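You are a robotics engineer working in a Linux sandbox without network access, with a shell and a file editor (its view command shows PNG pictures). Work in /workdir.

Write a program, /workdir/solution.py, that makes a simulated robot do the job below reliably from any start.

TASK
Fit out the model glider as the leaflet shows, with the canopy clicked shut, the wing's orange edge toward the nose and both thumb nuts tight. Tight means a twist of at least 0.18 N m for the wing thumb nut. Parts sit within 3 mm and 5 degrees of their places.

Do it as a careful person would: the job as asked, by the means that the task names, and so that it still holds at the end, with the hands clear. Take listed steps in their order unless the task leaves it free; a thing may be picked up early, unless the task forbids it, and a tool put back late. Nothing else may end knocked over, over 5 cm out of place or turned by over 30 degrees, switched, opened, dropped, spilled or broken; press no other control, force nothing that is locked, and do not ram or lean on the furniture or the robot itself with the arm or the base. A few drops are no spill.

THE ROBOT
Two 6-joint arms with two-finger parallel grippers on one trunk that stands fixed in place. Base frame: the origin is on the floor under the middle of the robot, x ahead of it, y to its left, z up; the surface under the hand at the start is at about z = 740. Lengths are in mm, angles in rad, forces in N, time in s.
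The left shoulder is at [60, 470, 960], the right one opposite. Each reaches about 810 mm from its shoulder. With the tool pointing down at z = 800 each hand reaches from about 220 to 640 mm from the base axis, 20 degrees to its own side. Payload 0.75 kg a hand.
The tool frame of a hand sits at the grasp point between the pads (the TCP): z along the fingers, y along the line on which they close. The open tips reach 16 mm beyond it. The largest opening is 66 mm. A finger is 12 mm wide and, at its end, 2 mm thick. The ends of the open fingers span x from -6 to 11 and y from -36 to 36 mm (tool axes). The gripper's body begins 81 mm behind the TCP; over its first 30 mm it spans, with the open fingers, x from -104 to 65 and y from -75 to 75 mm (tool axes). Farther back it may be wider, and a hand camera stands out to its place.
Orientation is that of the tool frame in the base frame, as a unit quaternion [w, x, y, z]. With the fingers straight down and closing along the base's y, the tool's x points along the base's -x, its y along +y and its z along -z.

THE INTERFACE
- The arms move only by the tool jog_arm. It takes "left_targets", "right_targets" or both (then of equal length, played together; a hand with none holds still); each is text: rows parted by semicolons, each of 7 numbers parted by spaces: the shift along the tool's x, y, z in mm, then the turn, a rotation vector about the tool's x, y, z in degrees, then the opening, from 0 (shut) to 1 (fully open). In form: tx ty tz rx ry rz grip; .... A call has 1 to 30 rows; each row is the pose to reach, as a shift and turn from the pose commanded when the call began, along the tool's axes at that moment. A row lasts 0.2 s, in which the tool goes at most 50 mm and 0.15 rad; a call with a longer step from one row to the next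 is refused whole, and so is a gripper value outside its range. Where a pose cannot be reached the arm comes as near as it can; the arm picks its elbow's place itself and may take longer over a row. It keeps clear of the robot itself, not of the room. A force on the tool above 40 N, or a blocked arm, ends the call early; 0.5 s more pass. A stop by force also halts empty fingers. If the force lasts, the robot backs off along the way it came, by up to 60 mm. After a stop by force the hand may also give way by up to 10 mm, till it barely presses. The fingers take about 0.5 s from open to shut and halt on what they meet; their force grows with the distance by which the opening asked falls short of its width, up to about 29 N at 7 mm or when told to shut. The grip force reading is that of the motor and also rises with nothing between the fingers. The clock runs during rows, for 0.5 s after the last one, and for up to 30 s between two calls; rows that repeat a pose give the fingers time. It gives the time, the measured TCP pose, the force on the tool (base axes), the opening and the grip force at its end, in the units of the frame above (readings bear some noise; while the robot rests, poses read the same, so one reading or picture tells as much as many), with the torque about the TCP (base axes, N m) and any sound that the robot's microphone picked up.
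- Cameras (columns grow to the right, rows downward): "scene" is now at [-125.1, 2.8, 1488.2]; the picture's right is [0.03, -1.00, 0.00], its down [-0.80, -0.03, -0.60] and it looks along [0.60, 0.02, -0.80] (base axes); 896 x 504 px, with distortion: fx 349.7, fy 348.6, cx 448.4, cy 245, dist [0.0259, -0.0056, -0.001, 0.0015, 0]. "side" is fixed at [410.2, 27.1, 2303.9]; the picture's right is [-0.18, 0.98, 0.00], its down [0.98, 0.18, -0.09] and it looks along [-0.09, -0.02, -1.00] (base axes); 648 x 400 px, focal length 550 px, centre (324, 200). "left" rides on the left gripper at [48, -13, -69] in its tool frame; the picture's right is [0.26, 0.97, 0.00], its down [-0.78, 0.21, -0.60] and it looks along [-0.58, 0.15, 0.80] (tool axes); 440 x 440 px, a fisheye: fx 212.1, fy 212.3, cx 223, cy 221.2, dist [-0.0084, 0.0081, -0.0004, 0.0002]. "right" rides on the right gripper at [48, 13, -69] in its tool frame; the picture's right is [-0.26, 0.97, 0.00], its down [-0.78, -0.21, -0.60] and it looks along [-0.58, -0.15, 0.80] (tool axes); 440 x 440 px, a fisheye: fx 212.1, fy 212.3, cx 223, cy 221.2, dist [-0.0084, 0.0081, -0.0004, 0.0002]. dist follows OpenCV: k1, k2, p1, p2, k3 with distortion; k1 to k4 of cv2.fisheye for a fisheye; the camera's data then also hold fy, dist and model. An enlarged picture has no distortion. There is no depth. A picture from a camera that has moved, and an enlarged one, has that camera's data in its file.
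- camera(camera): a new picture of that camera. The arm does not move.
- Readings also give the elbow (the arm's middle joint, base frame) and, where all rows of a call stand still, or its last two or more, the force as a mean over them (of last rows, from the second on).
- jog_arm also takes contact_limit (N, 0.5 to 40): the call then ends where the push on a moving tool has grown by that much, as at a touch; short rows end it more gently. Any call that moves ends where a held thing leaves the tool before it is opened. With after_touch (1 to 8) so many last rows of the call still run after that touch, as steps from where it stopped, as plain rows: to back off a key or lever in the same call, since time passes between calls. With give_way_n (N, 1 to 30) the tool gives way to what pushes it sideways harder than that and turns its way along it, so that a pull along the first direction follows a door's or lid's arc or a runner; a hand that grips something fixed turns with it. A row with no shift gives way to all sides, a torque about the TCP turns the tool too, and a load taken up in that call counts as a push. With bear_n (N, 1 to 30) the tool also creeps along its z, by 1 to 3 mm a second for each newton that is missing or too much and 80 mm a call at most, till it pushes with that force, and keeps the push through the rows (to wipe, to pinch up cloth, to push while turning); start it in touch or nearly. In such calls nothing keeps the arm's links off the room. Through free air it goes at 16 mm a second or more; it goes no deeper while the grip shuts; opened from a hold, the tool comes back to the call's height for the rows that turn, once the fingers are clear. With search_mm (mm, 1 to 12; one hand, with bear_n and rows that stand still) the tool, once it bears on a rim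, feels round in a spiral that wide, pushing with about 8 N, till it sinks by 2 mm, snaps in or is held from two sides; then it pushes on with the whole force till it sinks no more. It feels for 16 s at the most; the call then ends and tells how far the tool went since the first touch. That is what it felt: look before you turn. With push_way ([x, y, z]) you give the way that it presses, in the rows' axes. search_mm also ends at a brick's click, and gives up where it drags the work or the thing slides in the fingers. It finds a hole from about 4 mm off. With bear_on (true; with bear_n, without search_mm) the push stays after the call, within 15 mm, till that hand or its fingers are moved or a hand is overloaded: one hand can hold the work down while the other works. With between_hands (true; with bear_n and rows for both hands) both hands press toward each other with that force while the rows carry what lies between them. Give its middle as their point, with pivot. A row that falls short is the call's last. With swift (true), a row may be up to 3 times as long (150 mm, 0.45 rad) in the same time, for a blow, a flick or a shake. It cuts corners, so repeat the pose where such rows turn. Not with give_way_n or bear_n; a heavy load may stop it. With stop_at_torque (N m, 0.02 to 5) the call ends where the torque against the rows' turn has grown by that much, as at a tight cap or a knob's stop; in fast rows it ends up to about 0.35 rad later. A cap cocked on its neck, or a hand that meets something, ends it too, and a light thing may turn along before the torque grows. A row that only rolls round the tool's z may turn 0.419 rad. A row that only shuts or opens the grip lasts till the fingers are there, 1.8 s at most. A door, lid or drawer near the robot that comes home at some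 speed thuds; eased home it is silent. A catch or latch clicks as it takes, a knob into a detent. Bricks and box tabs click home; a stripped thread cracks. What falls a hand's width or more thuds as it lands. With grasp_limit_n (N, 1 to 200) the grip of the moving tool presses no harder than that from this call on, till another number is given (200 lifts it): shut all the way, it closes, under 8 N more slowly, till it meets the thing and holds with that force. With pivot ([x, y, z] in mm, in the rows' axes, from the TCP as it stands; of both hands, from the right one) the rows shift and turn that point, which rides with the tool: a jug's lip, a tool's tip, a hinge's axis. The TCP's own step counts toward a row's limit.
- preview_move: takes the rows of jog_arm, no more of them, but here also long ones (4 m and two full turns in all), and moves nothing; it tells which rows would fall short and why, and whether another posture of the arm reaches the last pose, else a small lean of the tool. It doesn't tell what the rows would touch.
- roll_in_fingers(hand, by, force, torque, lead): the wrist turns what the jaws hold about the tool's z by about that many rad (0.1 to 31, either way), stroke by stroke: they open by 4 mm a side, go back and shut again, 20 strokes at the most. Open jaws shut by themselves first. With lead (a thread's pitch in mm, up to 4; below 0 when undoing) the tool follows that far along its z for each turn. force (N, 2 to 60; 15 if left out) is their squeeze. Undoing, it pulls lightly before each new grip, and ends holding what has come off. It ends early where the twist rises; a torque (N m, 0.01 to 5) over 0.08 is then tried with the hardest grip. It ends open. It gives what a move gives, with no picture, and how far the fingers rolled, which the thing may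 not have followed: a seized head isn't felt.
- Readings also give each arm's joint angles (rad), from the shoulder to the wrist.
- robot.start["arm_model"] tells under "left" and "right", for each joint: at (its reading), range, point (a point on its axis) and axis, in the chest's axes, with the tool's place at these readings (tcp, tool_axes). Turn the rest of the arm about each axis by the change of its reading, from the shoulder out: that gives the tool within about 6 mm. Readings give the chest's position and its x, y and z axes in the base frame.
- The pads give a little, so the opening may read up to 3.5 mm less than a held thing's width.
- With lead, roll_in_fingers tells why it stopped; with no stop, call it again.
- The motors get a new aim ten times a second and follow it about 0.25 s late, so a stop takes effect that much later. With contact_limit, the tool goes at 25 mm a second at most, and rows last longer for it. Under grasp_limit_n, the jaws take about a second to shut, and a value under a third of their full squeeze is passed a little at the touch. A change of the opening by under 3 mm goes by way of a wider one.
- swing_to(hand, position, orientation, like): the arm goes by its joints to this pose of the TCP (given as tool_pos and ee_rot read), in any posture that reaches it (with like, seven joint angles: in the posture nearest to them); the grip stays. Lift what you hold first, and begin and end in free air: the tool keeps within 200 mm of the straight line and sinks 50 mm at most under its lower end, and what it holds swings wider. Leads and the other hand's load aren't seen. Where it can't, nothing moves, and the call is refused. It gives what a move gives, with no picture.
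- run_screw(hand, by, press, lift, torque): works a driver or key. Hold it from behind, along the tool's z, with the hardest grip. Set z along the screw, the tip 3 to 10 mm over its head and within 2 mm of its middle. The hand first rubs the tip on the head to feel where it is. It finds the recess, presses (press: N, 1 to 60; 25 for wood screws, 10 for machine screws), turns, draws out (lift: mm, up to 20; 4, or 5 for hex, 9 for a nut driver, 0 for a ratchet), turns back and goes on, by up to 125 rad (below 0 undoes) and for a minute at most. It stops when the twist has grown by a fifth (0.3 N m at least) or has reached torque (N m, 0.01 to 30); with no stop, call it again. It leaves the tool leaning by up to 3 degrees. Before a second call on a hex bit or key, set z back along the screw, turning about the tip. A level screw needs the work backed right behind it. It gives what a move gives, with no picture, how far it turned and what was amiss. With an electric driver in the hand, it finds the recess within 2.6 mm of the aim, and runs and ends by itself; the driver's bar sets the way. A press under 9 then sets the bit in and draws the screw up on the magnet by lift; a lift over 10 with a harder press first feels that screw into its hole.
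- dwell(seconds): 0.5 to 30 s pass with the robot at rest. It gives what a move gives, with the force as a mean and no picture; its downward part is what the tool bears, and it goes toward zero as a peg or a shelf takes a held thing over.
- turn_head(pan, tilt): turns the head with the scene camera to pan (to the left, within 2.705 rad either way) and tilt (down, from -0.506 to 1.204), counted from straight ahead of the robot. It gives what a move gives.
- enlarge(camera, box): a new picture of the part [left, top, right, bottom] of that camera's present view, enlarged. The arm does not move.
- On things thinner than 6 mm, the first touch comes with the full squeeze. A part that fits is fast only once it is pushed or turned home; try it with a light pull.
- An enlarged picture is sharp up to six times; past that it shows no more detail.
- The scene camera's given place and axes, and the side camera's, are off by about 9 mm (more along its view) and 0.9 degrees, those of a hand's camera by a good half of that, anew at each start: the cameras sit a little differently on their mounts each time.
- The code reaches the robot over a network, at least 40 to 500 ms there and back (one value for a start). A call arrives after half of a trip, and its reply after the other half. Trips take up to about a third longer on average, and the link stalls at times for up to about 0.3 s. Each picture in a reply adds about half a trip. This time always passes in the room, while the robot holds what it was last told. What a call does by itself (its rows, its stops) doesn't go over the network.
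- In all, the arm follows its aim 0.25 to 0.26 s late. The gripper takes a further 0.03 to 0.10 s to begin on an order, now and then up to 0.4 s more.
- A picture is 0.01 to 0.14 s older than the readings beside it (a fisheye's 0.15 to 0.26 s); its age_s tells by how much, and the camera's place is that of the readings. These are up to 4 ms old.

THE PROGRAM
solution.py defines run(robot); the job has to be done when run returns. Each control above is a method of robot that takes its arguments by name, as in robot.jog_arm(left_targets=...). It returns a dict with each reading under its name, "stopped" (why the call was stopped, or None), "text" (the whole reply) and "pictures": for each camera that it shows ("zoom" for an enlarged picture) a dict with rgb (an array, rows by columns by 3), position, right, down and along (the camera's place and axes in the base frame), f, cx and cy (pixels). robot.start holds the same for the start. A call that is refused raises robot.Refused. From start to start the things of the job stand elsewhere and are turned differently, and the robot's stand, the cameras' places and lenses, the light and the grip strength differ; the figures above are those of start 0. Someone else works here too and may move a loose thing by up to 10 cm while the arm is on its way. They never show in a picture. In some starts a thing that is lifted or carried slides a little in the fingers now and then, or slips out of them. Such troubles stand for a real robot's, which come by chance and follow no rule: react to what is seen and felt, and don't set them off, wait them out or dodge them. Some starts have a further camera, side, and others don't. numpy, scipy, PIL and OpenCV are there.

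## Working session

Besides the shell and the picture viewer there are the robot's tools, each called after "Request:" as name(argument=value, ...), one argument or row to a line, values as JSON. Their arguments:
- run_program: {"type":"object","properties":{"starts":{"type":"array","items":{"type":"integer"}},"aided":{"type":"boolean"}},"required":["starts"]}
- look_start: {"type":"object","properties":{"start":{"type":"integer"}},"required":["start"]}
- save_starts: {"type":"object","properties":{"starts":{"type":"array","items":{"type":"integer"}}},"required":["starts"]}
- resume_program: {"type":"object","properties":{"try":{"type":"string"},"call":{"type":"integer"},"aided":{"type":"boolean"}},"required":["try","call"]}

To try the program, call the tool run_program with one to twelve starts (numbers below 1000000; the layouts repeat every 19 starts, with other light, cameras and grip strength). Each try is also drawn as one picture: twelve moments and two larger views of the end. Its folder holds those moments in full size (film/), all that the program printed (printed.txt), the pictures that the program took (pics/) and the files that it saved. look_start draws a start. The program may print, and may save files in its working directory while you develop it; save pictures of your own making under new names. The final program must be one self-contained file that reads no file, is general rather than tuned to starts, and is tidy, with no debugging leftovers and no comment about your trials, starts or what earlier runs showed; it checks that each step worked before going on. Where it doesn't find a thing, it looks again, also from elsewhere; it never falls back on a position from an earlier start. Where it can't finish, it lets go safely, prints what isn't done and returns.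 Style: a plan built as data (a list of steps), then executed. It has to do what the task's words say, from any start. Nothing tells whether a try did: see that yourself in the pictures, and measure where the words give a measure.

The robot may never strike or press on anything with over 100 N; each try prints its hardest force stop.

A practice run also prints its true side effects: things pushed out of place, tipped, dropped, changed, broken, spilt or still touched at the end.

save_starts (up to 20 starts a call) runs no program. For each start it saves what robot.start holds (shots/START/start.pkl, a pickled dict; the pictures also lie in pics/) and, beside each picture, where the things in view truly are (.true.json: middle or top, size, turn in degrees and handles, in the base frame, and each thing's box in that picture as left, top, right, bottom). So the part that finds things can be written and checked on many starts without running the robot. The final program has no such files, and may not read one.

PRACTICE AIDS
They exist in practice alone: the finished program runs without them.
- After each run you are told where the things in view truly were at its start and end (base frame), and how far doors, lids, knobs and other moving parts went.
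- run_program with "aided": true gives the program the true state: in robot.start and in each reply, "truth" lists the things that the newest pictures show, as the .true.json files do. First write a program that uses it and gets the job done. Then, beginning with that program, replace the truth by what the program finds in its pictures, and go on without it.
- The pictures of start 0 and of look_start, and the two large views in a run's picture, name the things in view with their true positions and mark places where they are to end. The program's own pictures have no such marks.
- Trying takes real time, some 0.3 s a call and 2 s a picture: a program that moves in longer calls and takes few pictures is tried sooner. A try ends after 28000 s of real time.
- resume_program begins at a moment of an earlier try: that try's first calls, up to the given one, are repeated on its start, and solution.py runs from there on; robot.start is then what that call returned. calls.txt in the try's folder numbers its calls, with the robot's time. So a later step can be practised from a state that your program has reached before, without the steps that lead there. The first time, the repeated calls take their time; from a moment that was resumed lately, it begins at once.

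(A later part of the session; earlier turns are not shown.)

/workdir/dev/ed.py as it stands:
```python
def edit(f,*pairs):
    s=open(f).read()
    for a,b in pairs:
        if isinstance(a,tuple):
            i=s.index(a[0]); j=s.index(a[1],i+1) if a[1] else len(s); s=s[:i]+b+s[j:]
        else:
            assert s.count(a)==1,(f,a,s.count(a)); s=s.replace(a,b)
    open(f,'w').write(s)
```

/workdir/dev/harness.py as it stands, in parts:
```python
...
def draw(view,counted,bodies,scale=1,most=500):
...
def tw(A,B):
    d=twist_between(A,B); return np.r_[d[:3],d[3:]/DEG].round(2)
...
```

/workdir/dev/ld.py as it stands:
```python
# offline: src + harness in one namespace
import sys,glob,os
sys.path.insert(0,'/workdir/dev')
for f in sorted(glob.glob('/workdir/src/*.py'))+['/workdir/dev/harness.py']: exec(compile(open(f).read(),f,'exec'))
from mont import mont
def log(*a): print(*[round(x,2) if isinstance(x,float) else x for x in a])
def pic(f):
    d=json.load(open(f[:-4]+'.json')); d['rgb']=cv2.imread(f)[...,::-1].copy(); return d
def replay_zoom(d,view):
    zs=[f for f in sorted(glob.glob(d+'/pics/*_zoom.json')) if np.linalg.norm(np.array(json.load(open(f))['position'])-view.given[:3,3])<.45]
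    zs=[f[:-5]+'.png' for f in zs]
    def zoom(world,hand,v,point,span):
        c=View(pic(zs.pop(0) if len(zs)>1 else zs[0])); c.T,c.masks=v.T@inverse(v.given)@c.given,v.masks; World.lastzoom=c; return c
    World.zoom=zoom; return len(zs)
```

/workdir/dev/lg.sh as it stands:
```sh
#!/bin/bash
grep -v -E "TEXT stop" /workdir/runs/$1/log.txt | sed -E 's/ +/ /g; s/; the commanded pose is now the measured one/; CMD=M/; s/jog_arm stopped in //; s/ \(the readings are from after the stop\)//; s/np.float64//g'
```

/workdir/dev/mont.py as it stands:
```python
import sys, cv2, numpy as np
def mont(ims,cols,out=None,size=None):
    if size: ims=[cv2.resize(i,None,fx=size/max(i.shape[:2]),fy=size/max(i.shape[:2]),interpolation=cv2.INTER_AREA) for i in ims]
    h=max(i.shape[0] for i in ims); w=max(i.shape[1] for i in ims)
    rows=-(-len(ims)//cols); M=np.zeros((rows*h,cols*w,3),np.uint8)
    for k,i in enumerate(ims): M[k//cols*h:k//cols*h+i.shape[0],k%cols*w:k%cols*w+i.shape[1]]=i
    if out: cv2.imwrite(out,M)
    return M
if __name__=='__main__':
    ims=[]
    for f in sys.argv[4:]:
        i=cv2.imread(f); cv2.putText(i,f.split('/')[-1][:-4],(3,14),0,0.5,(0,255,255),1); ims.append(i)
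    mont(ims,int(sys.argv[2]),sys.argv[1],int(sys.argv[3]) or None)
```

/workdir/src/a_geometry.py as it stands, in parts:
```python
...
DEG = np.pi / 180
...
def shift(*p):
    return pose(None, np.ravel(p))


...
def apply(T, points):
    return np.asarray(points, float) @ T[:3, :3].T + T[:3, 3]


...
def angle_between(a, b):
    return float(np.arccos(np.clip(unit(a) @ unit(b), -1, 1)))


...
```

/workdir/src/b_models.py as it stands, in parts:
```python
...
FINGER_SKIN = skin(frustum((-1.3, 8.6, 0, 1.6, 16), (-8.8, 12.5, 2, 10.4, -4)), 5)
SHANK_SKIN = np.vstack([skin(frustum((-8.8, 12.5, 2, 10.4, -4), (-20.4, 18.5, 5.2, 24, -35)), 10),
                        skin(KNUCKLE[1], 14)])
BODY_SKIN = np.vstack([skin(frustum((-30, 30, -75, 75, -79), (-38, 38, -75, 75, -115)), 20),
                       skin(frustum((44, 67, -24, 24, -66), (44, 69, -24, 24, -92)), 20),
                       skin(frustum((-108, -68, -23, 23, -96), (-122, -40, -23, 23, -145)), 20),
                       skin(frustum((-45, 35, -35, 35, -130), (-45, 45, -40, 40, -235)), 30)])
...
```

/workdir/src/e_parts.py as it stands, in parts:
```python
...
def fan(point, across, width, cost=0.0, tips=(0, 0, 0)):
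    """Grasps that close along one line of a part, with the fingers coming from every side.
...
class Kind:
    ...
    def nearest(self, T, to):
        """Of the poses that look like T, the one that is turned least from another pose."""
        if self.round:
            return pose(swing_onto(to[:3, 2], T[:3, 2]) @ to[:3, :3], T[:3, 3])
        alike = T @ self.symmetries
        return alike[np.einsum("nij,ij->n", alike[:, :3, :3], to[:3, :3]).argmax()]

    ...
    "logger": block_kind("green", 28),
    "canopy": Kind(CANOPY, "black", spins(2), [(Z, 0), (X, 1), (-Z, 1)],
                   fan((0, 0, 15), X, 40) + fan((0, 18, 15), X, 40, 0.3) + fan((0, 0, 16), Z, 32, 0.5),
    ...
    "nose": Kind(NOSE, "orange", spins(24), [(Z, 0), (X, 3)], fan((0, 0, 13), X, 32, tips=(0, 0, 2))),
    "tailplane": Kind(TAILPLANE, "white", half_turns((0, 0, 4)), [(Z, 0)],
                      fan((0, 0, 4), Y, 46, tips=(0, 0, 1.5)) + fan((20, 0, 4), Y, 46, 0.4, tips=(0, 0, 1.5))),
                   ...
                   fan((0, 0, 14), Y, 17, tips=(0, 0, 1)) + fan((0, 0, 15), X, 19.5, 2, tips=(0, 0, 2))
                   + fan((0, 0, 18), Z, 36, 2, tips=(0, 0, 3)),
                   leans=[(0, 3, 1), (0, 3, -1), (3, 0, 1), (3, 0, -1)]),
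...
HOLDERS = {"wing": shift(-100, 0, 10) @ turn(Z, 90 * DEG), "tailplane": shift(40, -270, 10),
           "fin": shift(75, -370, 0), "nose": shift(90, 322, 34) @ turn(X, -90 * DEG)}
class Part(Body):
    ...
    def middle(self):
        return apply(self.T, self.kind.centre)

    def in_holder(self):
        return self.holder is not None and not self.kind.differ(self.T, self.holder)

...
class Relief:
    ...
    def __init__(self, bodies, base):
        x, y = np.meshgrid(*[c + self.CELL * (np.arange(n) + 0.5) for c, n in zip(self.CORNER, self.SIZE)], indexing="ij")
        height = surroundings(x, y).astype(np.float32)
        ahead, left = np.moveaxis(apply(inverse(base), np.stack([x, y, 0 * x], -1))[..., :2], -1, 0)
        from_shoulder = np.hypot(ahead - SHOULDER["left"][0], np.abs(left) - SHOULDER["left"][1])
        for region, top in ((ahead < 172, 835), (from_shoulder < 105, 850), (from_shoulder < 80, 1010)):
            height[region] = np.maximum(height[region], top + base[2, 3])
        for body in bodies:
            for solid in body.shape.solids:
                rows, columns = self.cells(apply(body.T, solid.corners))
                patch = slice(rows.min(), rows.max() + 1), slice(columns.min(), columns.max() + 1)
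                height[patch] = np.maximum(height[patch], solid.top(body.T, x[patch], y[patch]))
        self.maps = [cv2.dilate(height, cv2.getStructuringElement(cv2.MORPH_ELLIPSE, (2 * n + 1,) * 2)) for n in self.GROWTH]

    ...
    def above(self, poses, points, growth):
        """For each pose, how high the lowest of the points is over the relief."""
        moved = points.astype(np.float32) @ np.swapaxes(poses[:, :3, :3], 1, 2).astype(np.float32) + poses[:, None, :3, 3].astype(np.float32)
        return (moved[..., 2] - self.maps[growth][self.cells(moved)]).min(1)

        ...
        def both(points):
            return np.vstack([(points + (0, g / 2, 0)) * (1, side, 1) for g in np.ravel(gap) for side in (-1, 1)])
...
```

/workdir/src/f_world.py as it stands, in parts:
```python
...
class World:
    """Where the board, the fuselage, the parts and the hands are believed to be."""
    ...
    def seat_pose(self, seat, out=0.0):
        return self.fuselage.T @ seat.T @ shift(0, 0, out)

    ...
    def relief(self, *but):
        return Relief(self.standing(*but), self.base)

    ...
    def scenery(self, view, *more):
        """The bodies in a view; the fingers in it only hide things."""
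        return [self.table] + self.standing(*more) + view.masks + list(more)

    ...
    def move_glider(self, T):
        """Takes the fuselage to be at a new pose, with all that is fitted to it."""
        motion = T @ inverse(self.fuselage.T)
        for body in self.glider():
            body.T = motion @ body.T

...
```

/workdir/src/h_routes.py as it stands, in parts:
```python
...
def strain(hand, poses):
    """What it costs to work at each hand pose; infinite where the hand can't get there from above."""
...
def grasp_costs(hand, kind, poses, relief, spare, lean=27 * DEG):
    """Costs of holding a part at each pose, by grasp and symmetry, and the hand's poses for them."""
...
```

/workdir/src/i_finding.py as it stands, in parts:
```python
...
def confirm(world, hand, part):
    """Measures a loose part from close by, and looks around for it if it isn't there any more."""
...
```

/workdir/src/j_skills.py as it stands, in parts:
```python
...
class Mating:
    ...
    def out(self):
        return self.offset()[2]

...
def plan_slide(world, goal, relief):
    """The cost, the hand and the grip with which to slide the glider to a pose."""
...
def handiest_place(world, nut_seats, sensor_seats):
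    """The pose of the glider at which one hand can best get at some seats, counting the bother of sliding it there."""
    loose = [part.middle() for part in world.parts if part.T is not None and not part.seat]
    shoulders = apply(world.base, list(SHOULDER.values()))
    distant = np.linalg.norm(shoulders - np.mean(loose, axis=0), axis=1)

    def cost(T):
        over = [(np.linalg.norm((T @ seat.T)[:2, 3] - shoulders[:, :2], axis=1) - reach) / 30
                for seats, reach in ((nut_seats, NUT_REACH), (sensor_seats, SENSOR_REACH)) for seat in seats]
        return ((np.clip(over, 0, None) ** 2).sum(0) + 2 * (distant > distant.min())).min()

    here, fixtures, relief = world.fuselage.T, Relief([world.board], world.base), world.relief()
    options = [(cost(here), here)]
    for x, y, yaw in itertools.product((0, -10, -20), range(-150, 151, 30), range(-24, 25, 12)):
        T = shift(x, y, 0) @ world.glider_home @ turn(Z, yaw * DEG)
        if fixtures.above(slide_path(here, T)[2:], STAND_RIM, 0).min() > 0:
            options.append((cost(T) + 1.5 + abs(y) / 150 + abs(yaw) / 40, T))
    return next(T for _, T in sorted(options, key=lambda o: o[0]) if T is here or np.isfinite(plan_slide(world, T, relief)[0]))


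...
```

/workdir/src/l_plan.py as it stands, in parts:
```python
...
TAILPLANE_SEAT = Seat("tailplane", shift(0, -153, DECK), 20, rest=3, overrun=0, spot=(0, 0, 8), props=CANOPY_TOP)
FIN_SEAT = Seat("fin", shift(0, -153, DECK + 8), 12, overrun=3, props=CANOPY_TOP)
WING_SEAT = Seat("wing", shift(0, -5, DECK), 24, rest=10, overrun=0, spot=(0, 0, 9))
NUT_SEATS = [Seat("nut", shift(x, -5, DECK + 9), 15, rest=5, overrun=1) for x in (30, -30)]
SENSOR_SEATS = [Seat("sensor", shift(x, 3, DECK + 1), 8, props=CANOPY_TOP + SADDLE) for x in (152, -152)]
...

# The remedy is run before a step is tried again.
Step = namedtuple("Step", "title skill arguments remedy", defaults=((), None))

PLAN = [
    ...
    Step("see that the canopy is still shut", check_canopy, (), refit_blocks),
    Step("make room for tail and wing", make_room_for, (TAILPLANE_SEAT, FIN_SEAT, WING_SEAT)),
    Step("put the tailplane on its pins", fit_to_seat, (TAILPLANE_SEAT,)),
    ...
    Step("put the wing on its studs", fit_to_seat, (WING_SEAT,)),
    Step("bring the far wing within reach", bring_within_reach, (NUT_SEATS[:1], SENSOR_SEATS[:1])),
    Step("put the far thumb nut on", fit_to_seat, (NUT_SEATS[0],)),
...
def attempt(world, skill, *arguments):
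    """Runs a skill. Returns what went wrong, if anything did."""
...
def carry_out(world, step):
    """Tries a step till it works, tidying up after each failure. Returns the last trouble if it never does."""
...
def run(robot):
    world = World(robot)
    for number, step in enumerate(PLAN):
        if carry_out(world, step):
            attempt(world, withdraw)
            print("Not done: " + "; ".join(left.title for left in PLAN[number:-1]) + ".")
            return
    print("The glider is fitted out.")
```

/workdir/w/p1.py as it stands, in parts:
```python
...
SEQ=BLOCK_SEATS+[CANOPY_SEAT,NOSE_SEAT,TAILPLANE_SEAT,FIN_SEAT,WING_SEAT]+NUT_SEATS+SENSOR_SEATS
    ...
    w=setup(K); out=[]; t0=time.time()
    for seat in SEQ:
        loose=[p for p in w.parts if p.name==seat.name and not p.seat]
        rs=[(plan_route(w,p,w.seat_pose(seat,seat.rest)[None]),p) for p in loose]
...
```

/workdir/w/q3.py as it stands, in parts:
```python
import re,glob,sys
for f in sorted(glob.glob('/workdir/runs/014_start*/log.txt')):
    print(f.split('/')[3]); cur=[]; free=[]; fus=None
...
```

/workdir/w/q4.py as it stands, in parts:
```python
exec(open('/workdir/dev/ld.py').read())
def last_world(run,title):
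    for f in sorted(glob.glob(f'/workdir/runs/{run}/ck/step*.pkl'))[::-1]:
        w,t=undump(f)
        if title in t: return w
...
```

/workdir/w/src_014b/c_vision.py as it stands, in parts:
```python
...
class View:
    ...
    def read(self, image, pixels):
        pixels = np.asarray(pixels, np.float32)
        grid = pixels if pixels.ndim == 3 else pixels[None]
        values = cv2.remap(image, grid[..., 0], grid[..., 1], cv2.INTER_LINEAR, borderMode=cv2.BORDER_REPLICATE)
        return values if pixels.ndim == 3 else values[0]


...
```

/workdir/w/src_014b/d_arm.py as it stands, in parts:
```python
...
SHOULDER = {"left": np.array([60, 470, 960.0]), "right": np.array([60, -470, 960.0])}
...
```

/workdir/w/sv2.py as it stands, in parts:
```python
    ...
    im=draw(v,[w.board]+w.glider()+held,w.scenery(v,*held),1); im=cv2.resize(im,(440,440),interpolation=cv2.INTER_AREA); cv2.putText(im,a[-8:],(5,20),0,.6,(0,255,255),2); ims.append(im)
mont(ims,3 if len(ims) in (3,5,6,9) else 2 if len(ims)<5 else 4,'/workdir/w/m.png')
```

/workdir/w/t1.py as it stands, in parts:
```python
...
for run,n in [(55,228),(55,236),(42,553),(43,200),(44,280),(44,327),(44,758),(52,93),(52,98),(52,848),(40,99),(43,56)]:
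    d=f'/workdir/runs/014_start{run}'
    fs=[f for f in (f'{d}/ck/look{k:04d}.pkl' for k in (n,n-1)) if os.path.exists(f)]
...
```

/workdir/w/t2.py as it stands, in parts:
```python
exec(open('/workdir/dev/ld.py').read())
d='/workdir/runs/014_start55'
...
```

```bash
cd /workdir; python3 - <<'E'
exec(open('dev/ed.py').read())
edit('src/j_skills.py',
('''    loose = [part.middle() for part in world.parts if part.T is not None and not part.seat]
    shoulders = apply(world.base, list(SHOULDER.values()))
    distant = np.linalg.norm(shoulders - np.mean(loose, axis=0), axis=1)
''','''    loose = [part.last_seen if part.T is None else part.middle() for part in world.parts if not part.seat]
    shoulders = apply(world.base, list(SHOULDER.values()))
    distant = np.linalg.norm(shoulders - np.mean(loose, axis=0), axis=1)
'''))
edit('src/l_plan.py',
('''# The remedy is run before a step is tried again.
Step = namedtuple("Step", "title skill arguments remedy", defaults=((), None))
''','''# The remedy is run before a step is tried again. The job goes on without a step that is only a help.
Step = namedtuple("Step", "title skill arguments remedy only_a_help", defaults=((), None, False))
'''),
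('(TAILPLANE_SEAT, FIN_SEAT, WING_SEAT)),','(TAILPLANE_SEAT, FIN_SEAT, WING_SEAT), only_a_help=True),'),
('SENSOR_SEATS[:1])),','SENSOR_SEATS[:1]), only_a_help=True),'),
('''        if carry_out(world, step):
            attempt(world, withdraw)
''','''        if carry_out(world, step) and not step.only_a_help:
            if world.glider_home is not None:
                attempt(world, put_glider_back)
            attempt(world, withdraw)
'''))
edit('w/p1.py',
('''    for seat in SEQ:
''','''    w.glider_home=w.fuselage.T
    for seat in SEQ:
        if seat is NUT_SEATS[0]:
            g=handiest_place(w,NUT_SEATS[:1],SENSOR_SEATS[:1])
            if g is not w.fuselage.T:
                c,h,gr=plan_slide(w,g,w.relief()); out.append('MOVE%s %s%.1f y%d lean%d'%(tw(w.fuselage.T,g)[[0,1,5]].astype(int),h.side[0],c,gr[1,3],round(angle_between(gr[:3,2],-Z)/DEG)))
                w.move_glider(g); c,h,gr=plan_slide(w,w.glider_home,w.relief()); out.append('back %s%.1f'%(h.side[0],c))
        if seat.name not in('nut','sensor'):
            p=[p for p in w.parts if p.name==seat.name][0]; p.T,p.seat=w.seat_pose(seat),seat; continue
'''))
E
(python3 w/p1.py 0 1 2 3 4 5 6 7 8 > w/o1.txt &  python3 w/p1.py 9 10 11 12 13 14 15 16 17 18 > w/o2.txt; wait); cat w/o1.txt w/o2.txt
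```

```text
0 nut:0.0r(r 270/0) nut:0.2r(r 270/0) sen:1.5r sen:11.5r* 4s
1 MOVE[ -20 -120    0] r1.5 y60 lean23 back r1.5 nut:0.1r(r 270/0) nut:0.2r(r 270/0) sen:1.6r sen:0.5r 1s
2 nut:0.1r(r 270/0) nut:8.9r*(r 270/0) sen:0.7r sen:0.5r 2s
3 MOVE[-20 -30   0] r0.8 y60 lean15 back r0.8 nut:0.1r(r 270/0) nut:0.2r(r 270/0) sen:1.1r sen:0.3r 1s
4 nut:0.0r(r 270/0) nut:0.3r(r 270/0) sen:1.5r sen:0.3r 1s
5 MOVE[ -20 -150    0] l3.7 y120 lean45 back l3.7 nut:0.0r(r 270/0) nut:NONE[ 127. -145.](r 270/0) sen:1.6r sen:0.3r 2s
6 nut:0.2r(r 270/0) nut:16.0r*(r 270/0) sen:1.5r sen:0.3r 2s
7 nut:0.0r(r 270/0) nut:0.0r(r 270/0) sen:1.0r sen:0.7r 1s
8 MOVE[-20 -60   0] l0.6 y60 lean7 back l0.6 nut:0.0r(r 270/0) nut:0.2r(r 270/0) sen:1.1r sen:0.7r 11s
9 MOVE[-20 150   0] l0.7 y60 lean7 back l0.7 nut:3.2r*(l 270/0) nut:3.2r*(l 270/0) sen:5.7r* sen:3.1r 5s
10 nut:0.5r(l 270/0) nut:0.2r(l 270/0) sen:3.0r sen:0.4r 1s
11 nut:0.0r(r 270/0) nut:0.7r(r 270/0) sen:1.0r sen:12.0r* 4s
12 nut:0.2r(r 270/0) nut:0.6r(r 270/0) sen:0.7r sen:1.0r 1s
13 nut:0.0r(r 270/0) nut:8.9r*(r 270/0) sen:1.5r sen:0.6r 2s
14 MOVE[ -20 -150    0] l2.3 y120 lean30 back l2.3 nut:0.0r(r 270/0) nut:0.0r(r 270/0) sen:1.7r sen:1.5r 12s
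15 nut:0.2r(r 270/0) nut:7.7r*(r 270/0) sen:1.5r sen:0.3r 3s
16 MOVE[ -20 -150  -12] l1.6 y90 lean22 back l1.6 nut:0.0r(r 270/0) nut:1.0r(r 270/0) sen:1.1r sen:0.3r 2s
17 nut:0.0r(r 270/0) nut:0.2r(r 270/0) sen:1.5r sen:NONE[ -98. -443.] 6s
18 nut:0.0r(r 270/0) nut:0.0r(r 270/0) sen:0.6r sen:0.8r 2s
```

```bash
cd /workdir; sed -i 's/^def last_world/_ud=undump\ndef undump(f):\n    r=_ud(f)\n    for p in r[0].parts: p.holder=HOLDERS.get(p.name); p.expected=False\n    return r\ndef last_world/' w/q4.py; python3 w/q4.py
```

```text
014_start38
sensor [ 143. -482.   -3.] up [0. 1. 0.] axis [-0.85 -0.53  0.  ] base [ 541. -524.  748.]
   left pick inf 0 goal 0.33 reachable 0 best room -99
   right pick 1.53 9 goal 0.33 reachable 55 best room 3.4
   route (np.float64(11.781200568728554), 'right', array([ 0.14, -0.22, -0.97]), 36, (array([ 110.  , -358.  ,    8.49]), array([0., 1., 0.])))
014_start55
sensor [ -98. -443.   -0.] up [ 0.91  0.23 -0.34] axis [-0.02 -0.94 -0.34] base [ 303. -487.  751.]
   left pick inf 0 goal 0.5 reachable 0 best room -99
   right pick 1.39 1 goal 0.33 reachable 67 best room 1.1
   route (np.float64(31.727515692240754), 'right', array([-0.24,  0.21, -0.95]), 17, None)
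014_start49
sensor [ -62. -479.   -3.] up [-0.  1.  0.] axis [ 0.13 -0.99  0.  ] base [ 330. -578.  748.]
   left pick inf 0 goal 0.63 reachable 0 best room -99
   right pick 1.74 9 goal 0.33 reachable 49 best room 4.9
   route (np.float64(11.512956833950838), 'right', array([ 0.02, -0.13, -0.99]), 19.5, (array([-122.73,  147.27,    8.49]), array([0., 1., 0.])))
014_start52
sensor [ 170. -271.    6.] up [0. 0. 1.] axis [0. 0. 1.] base [ 663. -266.  758.]
   left pick inf 0 goal 3.35 reachable 0 best room -99
   right pick 0.64 10 goal inf reachable 26 best room 10.4
   route (np.float64(33.987007580648005), 'right', array([ 0.36,  0.12, -0.92]), 17, None)
sensor [ -74. -467.    6.] up [0. 0. 1.] axis [0. 0. 1.] base [ 418. -461.  759.]
   left pick inf 0 goal 3.35 reachable 0 best room -99
   right pick 0.02 39 goal inf reachable 169 best room 11.4
   route (np.float64(33.36857080825963), 'right', array([-0.09, -0.1 , -0.99]), 17, None)
014_start48
nut [ 221. -404.   -4.] up [-0. -0.  1.] axis [0. 0. 1.] base [ 609. -342.  747.]
   left pick inf 0 goal 0.0 reachable 0 best room -99
   right pick 0.09 17 goal 0.16 reachable 211 best room 6.8
   route (np.float64(0.24757192138504922), 'right', array([ 0.26, -0.  , -0.97]), 25.5, None)
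014_start40
canopy [ 17.  91. 119.] up [-1. -0. -0.] axis [-1.    0.01 -0.  ] base [370.   1. 871.]
   left pick 0.28 19 goal 0.02 reachable 19 best room 18.9
   right pick 0.27 17 goal 0.02 reachable 19 best room 18.9
   route (np.float64(30.297149073913765), 'right', array([ 0.  ,  0.13, -0.99]), 32, None)
014_start52
canopy [-132.   27.   19.] up [ 1.   -0.04  0.06] axis [-1.   -0.04  0.06] base [363.  33. 772.]
   left pick 0.32 12 goal 0.09 reachable 20 best room 16.1
   right pick inf 0 goal inf reachable 16 best room -9.8
   route (np.float64(30.415690540118383), 'left', array([-0.06, -0.17, -0.98]), 32, None)
```

```bash
cd /workdir; python3 - <<'E'
exec(open('dev/ed.py').read())
edit('src/e_parts.py',
('[(Z, 0), (X, 1), (-Z, 1)],','[(Z, 0), (X, 1), (-Z, 1), (Y, 3)],'),
('''+ fan((0, 0, 18), Z, 36, 2, tips=(0, 0, 3)),''','''+ fan((0, 0, 18), Z, 36, 2, tips=(0, 0, 3)) + [g for across in (X, Y) for g in fan((0, 0, 26), across, 16.3, 3, tips=(0, 0, 3))],'''))
E
time python3 w/q4.py | grep -v "pick inf"
```

```text
014_start38
sensor [ 143. -482.   -3.] up [0. 1. 0.] axis [-0.85 -0.53  0.  ] base [ 541. -524.  748.]
   right pick 1.53 9 goal 0.33 reachable 81 best room 3.4
   route (np.float64(11.781200568728554), 'right', array([ 0.14, -0.22, -0.97]), 36, (array([ 110.  , -358.  ,    8.49]), array([0., 1., 0.])))
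014_start55
sensor [ -98. -443.   -0.] up [ 0.91  0.23 -0.34] axis [-0.02 -0.94 -0.34] base [ 303. -487.  751.]
   right pick 1.39 6 goal 0.33 reachable 115 best room 1.6
   route (np.float64(31.727515692240754), 'right', array([-0.24,  0.21, -0.95]), 17, None)
014_start49
sensor [ -62. -479.   -3.] up [-0.  1.  0.] axis [ 0.13 -0.99  0.  ] base [ 330. -578.  748.]
   right pick 1.74 16 goal 0.33 reachable 84 best room 4.9
   route (np.float64(11.512956833950838), 'right', array([ 0.02, -0.13, -0.99]), 19.5, (array([-122.73,  147.27,    8.49]), array([0., 1., 0.])))
014_start52
sensor [ 170. -271.    6.] up [0. 0. 1.] axis [0. 0. 1.] base [ 663. -266.  758.]
   right pick 0.64 22 goal inf reachable 52 best room 20.4
   route (np.float64(12.627222863381094), 'right', array([ 0.36,  0.12, -0.92]), 17, (array([-110.,   40.,    0.]), array([0., 0., 1.])))
sensor [ -74. -467.    6.] up [0. 0. 1.] axis [0. 0. 1.] base [ 418. -461.  759.]
   right pick 0.02 84 goal inf reachable 341 best room 21.4
   route (np.float64(11.96951087188843), 'right', array([-0.26, -0.28, -0.92]), 17, (array([-110.,   40.,    0.]), array([0., 0., 1.])))
014_start48
nut [ 221. -404.   -4.] up [-0. -0.  1.] axis [0. 0. 1.] base [ 609. -342.  747.]
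   right pick 0.09 17 goal 0.16 reachable 211 best room 6.8
   route (np.float64(0.24757192138504922), 'right', array([ 0.26, -0.  , -0.97]), 25.5, None)
014_start40
canopy [ 17.  91. 119.] up [-1. -0. -0.] axis [-1.    0.01 -0.  ] base [370.   1. 871.]
   left pick 0.28 19 goal 0.02 reachable 19 best room 18.9
   right pick 0.27 17 goal 0.02 reachable 19 best room 18.9
   route (np.float64(10.799833739133238), 'left', array([-0.  , -0.5 , -0.87]), 32, (array([-96.12, 414.78,  57.  ]), array([0., 1., 0.])))
014_start52
canopy [-132.   27.   19.] up [ 1.   -0.04  0.06] axis [-1.   -0.04  0.06] base [363.  33. 772.]
   left pick 0.32 12 goal 0.09 reachable 20 best room 16.1
   route (np.float64(10.950032596545032), 'left', array([-0.03, -0.64, -0.77]), 32, (array([-106.,  240.,   57.]), array([0., 1., 0.])))
real	0m23.762s
user	0m22.924s
sys	0m0.884s
```

```bash
cd /workdir; cat > w/t3.py <<'E'
__name__='x'; exec(open('/workdir/w/q4.py').read()); 
w=last_world('014_start55','near wingtip'); part=[p for p in w.parts if p.name=='sensor' and not p.seat][0]; hand=w.hands['right']; relief=w.relief(part); kind=part.kind
c,H=grasp_costs(hand,kind,part.T[None],relief,10); c=c[0];H=H[0]
for g,s in np.ndindex(c.shape):
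    T=H[g,s]
    if T[2,2]<-.9 and abs(T[2,1])<.45 and np.isfinite(strain(hand,T[None])[0]):
        wd=kind.grasps[g].width; both=lambda points:np.vstack([(points + (0, k / 2, 0)) * (1, side, 1) for k in (wd,wd+10) for side in (-1, 1)])
        print(wd,T[:3,3].round(),T[:3,2].round(2),T[:3,0].round(2),c[g,s].round(2),[relief.above(T[None],P,k)[0].round(1) for P,k in ((both(FINGER_SKIN),0),(both(SHANK_SKIN),1),(BODY_SKIN,2))])
E
sed -i 's/^if __name__==.__main__.:/if len(sys.argv)==1 and "q4" in sys.argv[0]:/' w/q4.py; sed -i "s/^__name__='x'; //" w/t3.py; python3 w/t3.py | sed 's/np.float32//g' | head -40
```

```text
17 [ -98. -439.    0.] [-0.24  0.34 -0.91] [0.02 0.94 0.34] inf [(6.3), (19.9), (-216.3)]
17 [ -98. -439.    0.] [-0.24  0.34 -0.91] [-0.02 -0.94 -0.34] inf [(6.3), (16.4), (-42.2)]
17 [ -98. -439.    0.] [-0.24  0.21 -0.95] [ 0.02 -0.98 -0.22] 1.39 [(1.1), (15.5), (69.5)]
17 [ -98. -439.    0.] [-0.24  0.21 -0.95] [-0.02  0.98  0.22] inf [(6.8), (15.2), (-198.7)]
17 [ -98. -439.    0.] [-0.24  0.08 -0.97] [ 0.05 -0.99 -0.09] inf [(0.3), (13.8), (74.1)]
17 [ -98. -439.    0.] [-0.24  0.08 -0.97] [-0.05  0.99  0.09] inf [(3.8), (14.0), (-182.4)]
17 [ -98. -439.    0.] [-0.23 -0.05 -0.97] [ 0.08 -1.    0.03] inf [(-0.5), (12.8), (73.1)]
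17 [ -98. -439.    0.] [-0.23 -0.05 -0.97] [-0.08  1.   -0.03] inf [(-0.4), (12.9), (-5.8)]
17 [ -98. -439.    0.] [-0.22 -0.18 -0.96] [ 0.11 -0.98  0.16] inf [(-1.3), (11.0), (67.7)]
17 [ -98. -439.    0.] [-0.22 -0.18 -0.96] [-0.11  0.98 -0.16] inf [(-1.2), (11.6), (52.4)]
17 [ -98. -439.    0.] [-0.2  -0.31 -0.93] [ 0.13 -0.95  0.28] inf [(-2.2), (9.0), (59.0)]
17 [ -98. -439.    0.] [-0.2  -0.31 -0.93] [-0.13  0.95 -0.28] inf [(-2.0), (10.0), (42.2)]
36 [ -99. -442.   -3.] [-0.24  0.34 -0.91] [ 0.97  0.07 -0.23] inf [(-1.3), (13.0), (-206.7)]
36 [ -99. -442.   -3.] [-0.24  0.34 -0.91] [-0.97 -0.07  0.23] inf [(-1.2), (12.2), (-204.4)]
36 [ -99. -442.   -3.] [-0.11  0.34 -0.93] [ 0.99  0.02 -0.11] inf [(-0.8), (14.5), (-206.7)]
36 [ -99. -442.   -3.] [-0.11  0.34 -0.93] [-0.99 -0.02  0.11] inf [(-0.7), (14.1), (-207.5)]
36 [ -98. -442.   -3.] [ 0.02  0.34 -0.94] [ 1.   -0.02  0.01] inf [(-0.3), (15.4), (-208.3)]
36 [ -98. -442.   -3.] [ 0.02  0.34 -0.94] [-1.    0.02 -0.01] inf [(-0.3), (15.5), (-208.4)]
16.3 [ -99. -449.   -6.] [-0.24  0.34 -0.91] [0.02 0.94 0.34] inf [(0.5), (14.0), (-222.3)]
16.3 [ -99. -449.   -6.] [-0.24  0.34 -0.91] [-0.02 -0.94 -0.34] inf [(0.4), (15.2), (-71.1)]
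16.3 [ -99. -450.   -6.] [-0.24  0.21 -0.95] [ 0.02 -0.98 -0.22] inf [(0.9), (16.9), (-36.3)]
16.3 [ -99. -450.   -6.] [-0.24  0.21 -0.95] [-0.02  0.98  0.22] inf [(0.9), (16.1), (-204.7)]
16.3 [ -99. -450.   -6.] [-0.24  0.08 -0.97] [ 0.05 -0.99 -0.09] 2.79 [(1.4), (18.4), (69.5)]
16.3 [ -99. -450.   -6.] [-0.24  0.08 -0.97] [-0.05  0.99  0.09] inf [(1.4), (18.0), (-188.5)]
16.3 [ -99. -450.   -6.] [-0.23 -0.05 -0.97] [ 0.08 -1.    0.03] 2.75 [(1.7), (13.5), (67.0)]
16.3 [ -99. -450.   -6.] [-0.23 -0.05 -0.97] [-0.08  1.   -0.03] inf [(1.7), (19.0), (-173.8)]
16.3 [ -99. -451.   -6.] [-0.22 -0.18 -0.96] [ 0.11 -0.98  0.16] 2.89 [(1.2), (5.5), (61.7)]
16.3 [ -99. -451.   -6.] [-0.22 -0.18 -0.96] [-0.11  0.98 -0.16] inf [(1.1), (12.5), (1.2)]
16.3 [ -99. -451.   -6.] [-0.2  -0.31 -0.93] [ 0.13 -0.95  0.28] 3.05 [(0.7), (3.1), (50.7)]
16.3 [ -99. -451.   -6.] [-0.2  -0.31 -0.93] [-0.13  0.95 -0.28] 3.08 [(0.6), (10.1), (36.2)]
```

```bash
cd /workdir; sed -i 's/across, 16.3, 3, tips=(0, 0, 3))/across, 16.3, 3, tips=(0, 0, 1.5))/' src/e_parts.py; dev/lg.sh 014_start40 | sed -n '/click the canopy/,/TROUBLE/p' | grep -E "confirm|see|look|measure" | cut -c1-160 | head -12; dev/lg.sh 014_start51 | grep -E "nose" | cut -c1-160 | head; cat >> dev/ld.py <<'E'
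_undump=undump
def undump(f):
    r=_undump(f)
    for p in r[0].parts:
        if not hasattr(p,'expected'): p.expected=p.holder is not None; p.holder=HOLDERS.get(p.name)
    return r
E
```

```text
[199 301] see l d [-0.3 0.5 -0.1 0.1 0.1 0] fus [0.2 0.1 0] sup None
[200 301] confirm canopy True [-21.8 394.8 16] up[.00 -.00 1.00] 0.52
[203 305] see l d [0.6 -0.6 0 -0.1 -0.1 0.1] fus [0.2 0.1 0] sup None
[211 316] see l d [-0.2 0 -0.5 0 0.1 0] fus [0.1 0.1 0] sup None hold [-0.5 -5.7 -0.1 3 -1.2 0.7] 0.58
[211 316] look [-3.4 -5.1 31.5] rot [3.1 -1.1 0.1] F [0.6 -0.6 1.8]
[215 321] see l d [-0.1 0.1 -0.1 0 0 0.1] fus [0.2 0 0] sup None hold [-0.2 -11 -3.1 10.7 0.8 0.1] 0.8
[215 321] look [1.8 -13.2 14] rot [9.8 0.8 0.1] F [-3.9 3.7 13.8]
[219 326] see l d [-0.2 0.1 -0.4 0 0 0] fus [0.2 0 0] sup None hold [-0.1 0 0.5 -0.5 -0.1 -0.2] 0.83
[219 326] look [2.5 4.5 7.3] rot [-0.1 0.5 0.1] F [-6.5 9.2 8]
[223 331] see l d [0 0 -0.1 0 0 0] fus [0.2 0 0] sup None hold [0 0 0 -0.1 -0.1 0] 0.84
[223 331] look [1 2 9.2] rot [-0.2 0.4 -0.1] F [5.5 -6.7 -1.2]
[227 336] see l d [0.1 0 0.1 0 0 0] fus [0.2 -0.1 0] sup None hold [0 0 0 0.1 0 0] 0.83
[14 24] recognise nose [91.6 348.4 0] 0.58 [94.4 344.9 16.1] up[1.00 -.00 .00]
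[171 280] ===== push the nose onto its peg
[171 280] plan_route nose 0.18 left z [.01 -.26 -.97] w 32 stage None
[174 285] recognise nose [94.4 344.9 16.1] 0.34 [84.8 357.7 16.1] up[1.00 -.00 .00]
[175 285] recognise nose [80.4 369.1 0] 0.34 [84.8 357.7 16.1] up[1.00 -.00 .00]
[176 285] recognise nose [86.6 343.4 38.1] 0.27 [80.2 337.6 55] up[1.00 -.00 .00]
[176 285] confirm nose False None False 5s
[176 285] pick_up nose False gap 66.0 [2.1 -0.3 3.1] 5s
[181 296] recognise nose [80.1 351.4 0] 0.5 [83.3 346.6 16.1] up[1.00 -.00 .00]
[181 296] plan_route nose 0.18 left z [-.02 -.26 -.97] w 32 stage None
```

```bash
cd /workdir; cat > w/t4.py <<'E'
exec(open('/workdir/dev/ld.py').read())
import re
for run in sys.argv[1:]:
    d=f'/workdir/runs/014_start{run}'; n=None
    for l in open(d+'/log.txt'):
        m=re.match(r'\[(\d+) \d+\] (\w+) (\w+)',l)
        if not m: continue
        if m[2]=='see': n=int(m[1])
        if m[2]=='confirm' and m[3] in('canopy','nose','tailplane','fin','wing','sensor'):
            w,side,view=undump(f'{d}/ck/look{n:04d}.pkl'); h=w.hands[side]; replay_zoom(d,view); World.snap=lambda s,h:view
            w1,p1,_=undump(f'{d}/ck/con{int(m[1]):04d}.pkl'); p=w.parts[w1.parts.index(p1)]; t=time.time()
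            r=confirm(w,h,p); dt=time.time()-t
            print(run,n,p.name,r,'old None' if p1.T is None else 'new None' if p.T is None else tw(p1.T@shift(p.kind.centre),p.kind.nearest(p.T,p1.T)@shift(p.kind.centre)).round(1),p.T is not None and p.in_holder(),'%.1fs'%dt,flush=True)
E
(python3 w/t4.py 40 51 38 42 > w/o1.txt 2>&1 &  python3 w/t4.py 44 49 52 55 48 > w/o2.txt 2>&1; wait); cat w/o1.txt w/o2.txt
```

```text
40 199 canopy True [-21.3  -0.8  -0.2  -0.   -0.   -0.1] False 1.4s
40 282 canopy False [ -21.4   67.7 -103.     0.5   90.     0. ] False 12.8s
51 134 canopy True [ 0.  -0.1 -0.6  0.5 -0.5  0. ] False 5.2s
51 137 canopy True [-0.1 -0.3 -0.3 -0.6  0.4 -0.1] False 1.4s
51 173 nose True old None True 0.5s
51 183 nose True old None True 0.4s
51 193 nose True old None True 0.4s
51 201 nose True old None True 0.4s
38 140 canopy True [-0.   0.2 -0.   0.  -0.  -0.2] False 1.3s
38 175 nose True [ 0. -0.  0. -0.  0. -0.] True 0.2s
38 222 tailplane True [ 0.1 -0.1 -0.3 -0.   0.  -0.1] True 0.3s
38 265 fin True [-0.   0.1 -0.1  0.   0.1 -0.1] True 0.2s
38 309 wing True [-0.  -0.   0.1  0.  -0.  -0. ] True 0.5s
38 691 sensor True [0. 0. 0. 0. 0. 0.] False 4.2s
42 198 canopy True [ 0.2 -0.3 -0.8 -1.2 -0.5  0. ] False 0.8s
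42 235 nose True [0. 0. 0. 0. 0. 0.] True 0.2s
42 282 tailplane True [-0.  -0.3 -0.4  0.   0.  -0. ] True 0.2s
42 324 fin True [ 0.  0.  0.  0.  0. -0.] True 0.3s
42 369 wing True [-0.1  0.   0.2 -0.  -0.   0. ] True 0.5s
42 689 sensor True [-0. -0.  0.  0. -0. -0.] False 3.3s
42 760 sensor True [0. 0. 0. 0. 0. 0.] False 0.5s
44 151 canopy True [-0.  0.  0. -0.  0.  0.] False 1.6s
44 184 nose True [-0.  0.  0.  0. -0.  0.] True 0.3s
44 234 tailplane True [ 0.2 -0.1 -0.7  0.   0.  -0.1] True 0.3s
44 276 fin True [ 0.3 -0.  -0.   0.  -0.  -0.2] True 0.5s
44 323 wing True [-0.  0.  0. -0.  0.  0.] True 0.4s
44 704 sensor True [0. 0. 0. 0. 0. 0.] False 3.3s
44 754 sensor True [ 0. -0.  0. -0.  0. -0.] False 3.8s
49 155 canopy True [0. 0. 0. 0. 0. 0.] False 1.2s
49 190 nose True [ 0. -0.  0. -0. -0. -0.] True 0.2s
49 237 tailplane True [-0.3 -0.3 -0.5  0.   0.  -0. ] True 0.2s
49 281 fin True [-0.1  0.3 -0.  -0.   0.  -0.2] True 0.2s
49 326 wing True [-0.2 -0.4  0.  -0.  -0.  -0. ] True 0.3s
49 635 sensor True [0. 0. 0. 0. 0. 0.] False 3.6s
49 684 sensor True [ 0. -0.  0.  0. -0.  0.] False 3.9s
52 13 canopy True [-0.1  0.1 -0.   1.2  1.2 -0.1] False 6.5s
52 16 canopy True [-0.1  1.7 -1.1 -0.1  0.2 -0. ] False 1.2s
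52 54 wing True [ 0.2  0.  -0.1  0.1 -0.   0.1] True 0.3s
52 820 sensor True [ 0. -0.  0. -0. -0. -0.] False 4.2s
52 844 sensor True [0. 0. 0. 0. 0. 0.] False 3.6s
52 890 sensor True [0. 0. 0. 0. 0. 0.] False 0.3s
52 914 sensor True [ 0. -0. -0. -0. -0.  0.] False 2.5s
55 147 canopy True [ -5.9  -3.4   4.2 -89.7   6.5  -0.2] False 3.3s
55 151 canopy True [ 0.2 -0.1 -0.2 -0.   0.  -0.1] False 0.6s
55 186 nose True [-0.  0.  0.  0.  0.  0.] True 0.1s
55 240 tailplane True [-0.  -0.2 -0.1 -0.  -0.  -0.1] True 0.1s
55 285 fin True [ 0.  -0.3 -0.1  0.   0.  -0.1] True 0.2s
55 327 wing True [ 0. -0.  0. -0.  0. -0.] True 0.2s
55 647 sensor True [0. 0. 0. 0. 0. 0.] False 2.2s
48 136 canopy True [-0.  -0.2 -0.2  0.1 -0.  -0.1] False 0.7s
48 172 nose True [ 0. -0.  0.  0. -0.  0.] True 0.1s
48 221 tailplane True [-0.  -0.2 -0.6  0.   0.1 -0.1] True 0.1s
48 262 fin True [ 0.   0.2 -0.  -0.   0.1 -0.1] True 0.1s
48 306 wing True [ 0.   0.   0.1 -0.   0.   0. ] True 0.3s
```

```bash
cd /workdir; cat > w/t5.py <<'E'
exec(open('/workdir/dev/ld.py').read())
ims=[]
for run,n in ((55,147),(40,282),(51,134)):
    d=f'/workdir/runs/014_start{run}'
    w,side,view=undump(f'{d}/ck/look{n:04d}.pkl'); h=w.hands[side]; replay_zoom(d,view); World.snap=lambda s,h:view
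    p=w.parts[3]; T0=p.T
    rf=refine
    def refine(w,p,v,r):
        x=rf(w,p,v,r); print('   ',round(x,2),p.middle().round(),p.T[2,:3].round(2)); return x
    r=confirm(w,h,p); refine=rf; print(run,r,p.middle(),p.T[2,:3])
    for T in (T0,p.T):
        p.T=T; ims.append(draw(view,[p],w.scenery(view,p),1))
mont(ims,3,'/workdir/w/m.png')
E
python3 w/t5.py
```

```text
    0.05 [-110.  464.    4.] [-0. -0.  1.]
    0.14 [-112.  455.    8.] [-1. -0.  0.]
    0.04 [-111.  462.    4.] [ 0. -0. -1.]
    0.05 [-111.  462.    8.] [ 1. -0.  0.]
    0.05 [-129.  466.    4.] [-0. -0.  1.]
    0.05 [-92. 464.   4.] [-0.  0.  1.]
    0.36 [-81. 480.   8.] [1. 0. 0.]
    0.37 [-80. 484.   8.] [ 1. -0.  0.]
    0.35 [-75. 483.   5.] [0.07 0.02 1.  ]
    0.29 [-76. 480.   4.] [ 0. -0. -1.]
    0.34 [-80. 484.   4.] [ 0. -0.  1.]
    0.35 [-75. 483.   4.] [ 0. -0.  1.]
    0.35 [-74. 483.   4.] [-0.  0.  1.]
    0.34 [-83. 484.   4.] [-0.  0.  1.]
    0.38 [-80. 484.   8.] [ 1. -0.  0.]
    0.34 [-79. 484.   4.] [-0.  0.  1.]
    0.36 [-81. 480.   8.] [-1. -0.  0.]
    0.29 [-80. 480.   4.] [-0.  0. -1.]
    0.55 [-61. 482.   8.] [1. 0. 0.]
    0.28 [-98. 485.   8.] [ 1. -0.  0.]
55 True [-60.71 482.2    7.93] [1. 0. 0.]
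    0.0 [14. 89. 92.] [0.01 0.05 1.  ]
    0.0 [14. 90. 94.] [-1.    0.05  0.03]
    0.0 [15. 89. 86.] [-0.07  0.05 -1.  ]
    0.0 [12. 90. 96.] [1.   0.05 0.03]
    0.0 [ 14. 105.  93.] [-0.    0.04  1.  ]
    0.0 [14. 73. 92.] [0.02 0.05 1.  ]
    0.0 [14. 89. 93.] [0.01 0.05 1.  ]
    0.41 [ 16.  92. 105.] [ 1.   -0.04  0.04]
    0.4 [ 14.  93. 106.] [1.   0.04 0.06]
    0.0 [14. 85. 93.] [-0.05  0.06 -1.  ]
    0.22 [ 11.  81. 115.] [-0. -0.  1.]
    0.0 [ 16.  86. 103.] [0.06 0.13 0.99]
    0.26 [ 11.  90. 115.] [ 0. -0.  1.]
    0.22 [ 19.  82. 115.] [-0.  0.  1.]
    0.41 [ 16.  92. 105.] [ 1.   -0.04  0.04]
    0.27 [ 20.  90. 115.] [ 0. -0.  1.]
    0.41 [ 17.  92. 119.] [-1. -0. -0.]
    0.27 [ 21.  92. 115.] [-0.  0. -1.]
    0.35 [ 16.  76. 104.] [ 1.   -0.05  0.03]
    0.41 [ 19.  99. 118.] [1. 0. 0.]
    0.47 [ -4. 177.  20.] [ 1. -0. -0.]
    0.53 [ -3. 166.  16.] [ 0. -0. -1.]
    0.6 [ -4. 168.  16.] [0. 0. 1.]
    0.33 [ -6. 194.  20.] [ 1.  0. -0.]
    0.56 [ -4. 169.  16.] [-0. -0.  1.]
    0.61 [ -4. 166.  16.] [-0.  0.  1.]
    0.58 [ -4. 168.  16.] [0. 0. 1.]
    0.0 [-39. 191.  16.] [ 0. -0.  1.]
    0.82 [ -4. 159.  16.] [-0.  0.  1.]
    0.57 [ -6. 161.  20.] [-1. -0. -0.]
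    0.56 [ -3. 164.  16.] [ 0. -0. -1.]
    0.61 [ -5. 161.  20.] [ 1. -0. -0.]
    0.76 [ -1. 143.  30.] [ 0. -0.  1.]
    0.44 [ -4. 182.  16.] [-0. -0.  1.]
40 False [ -4.22 159.2   15.99] [-0.  0.  1.]
    0.42 [-105.  433.   16.] [-0. -0.  1.]
    0.28 [-107.  436.   20.] [-1.  0. -0.]
    0.41 [-109.  434.   16.] [ 0.  0. -1.]
    0.42 [-108.  435.   20.] [1. 0. 0.]
    0.56 [-111.  438.   16.] [-0. -0.  1.]
    0.35 [-90. 423.  16.] [-0.  0.  1.]
    0.72 [-112.  439.   14.] [-0.15 -0.12  0.98]
    0.63 [-113.  438.    8.] [ 0.15 -0.13 -0.98]
    0.43 [-109.  436.   20.] [ 1. -0.  0.]
    0.41 [-110.  434.   16.] [ 0.  0. -1.]
    0.72 [-112.  439.   14.] [-0.15 -0.13  0.98]
    0.54 [-110.  438.   15.] [-0.97 -0.13 -0.21]
    0.63 [-113.  438.    8.] [ 0.15 -0.13 -0.98]
    0.43 [-113.  438.   10.] [ 0.97 -0.13  0.2 ]
    0.35 [-126.  449.   12.] [-0.14 -0.15  0.98]
    0.4 [-99. 430.  16.] [-0. -0.  1.]
51 True [-112.48  439.07   13.67] [-0.15 -0.13  0.98]
```

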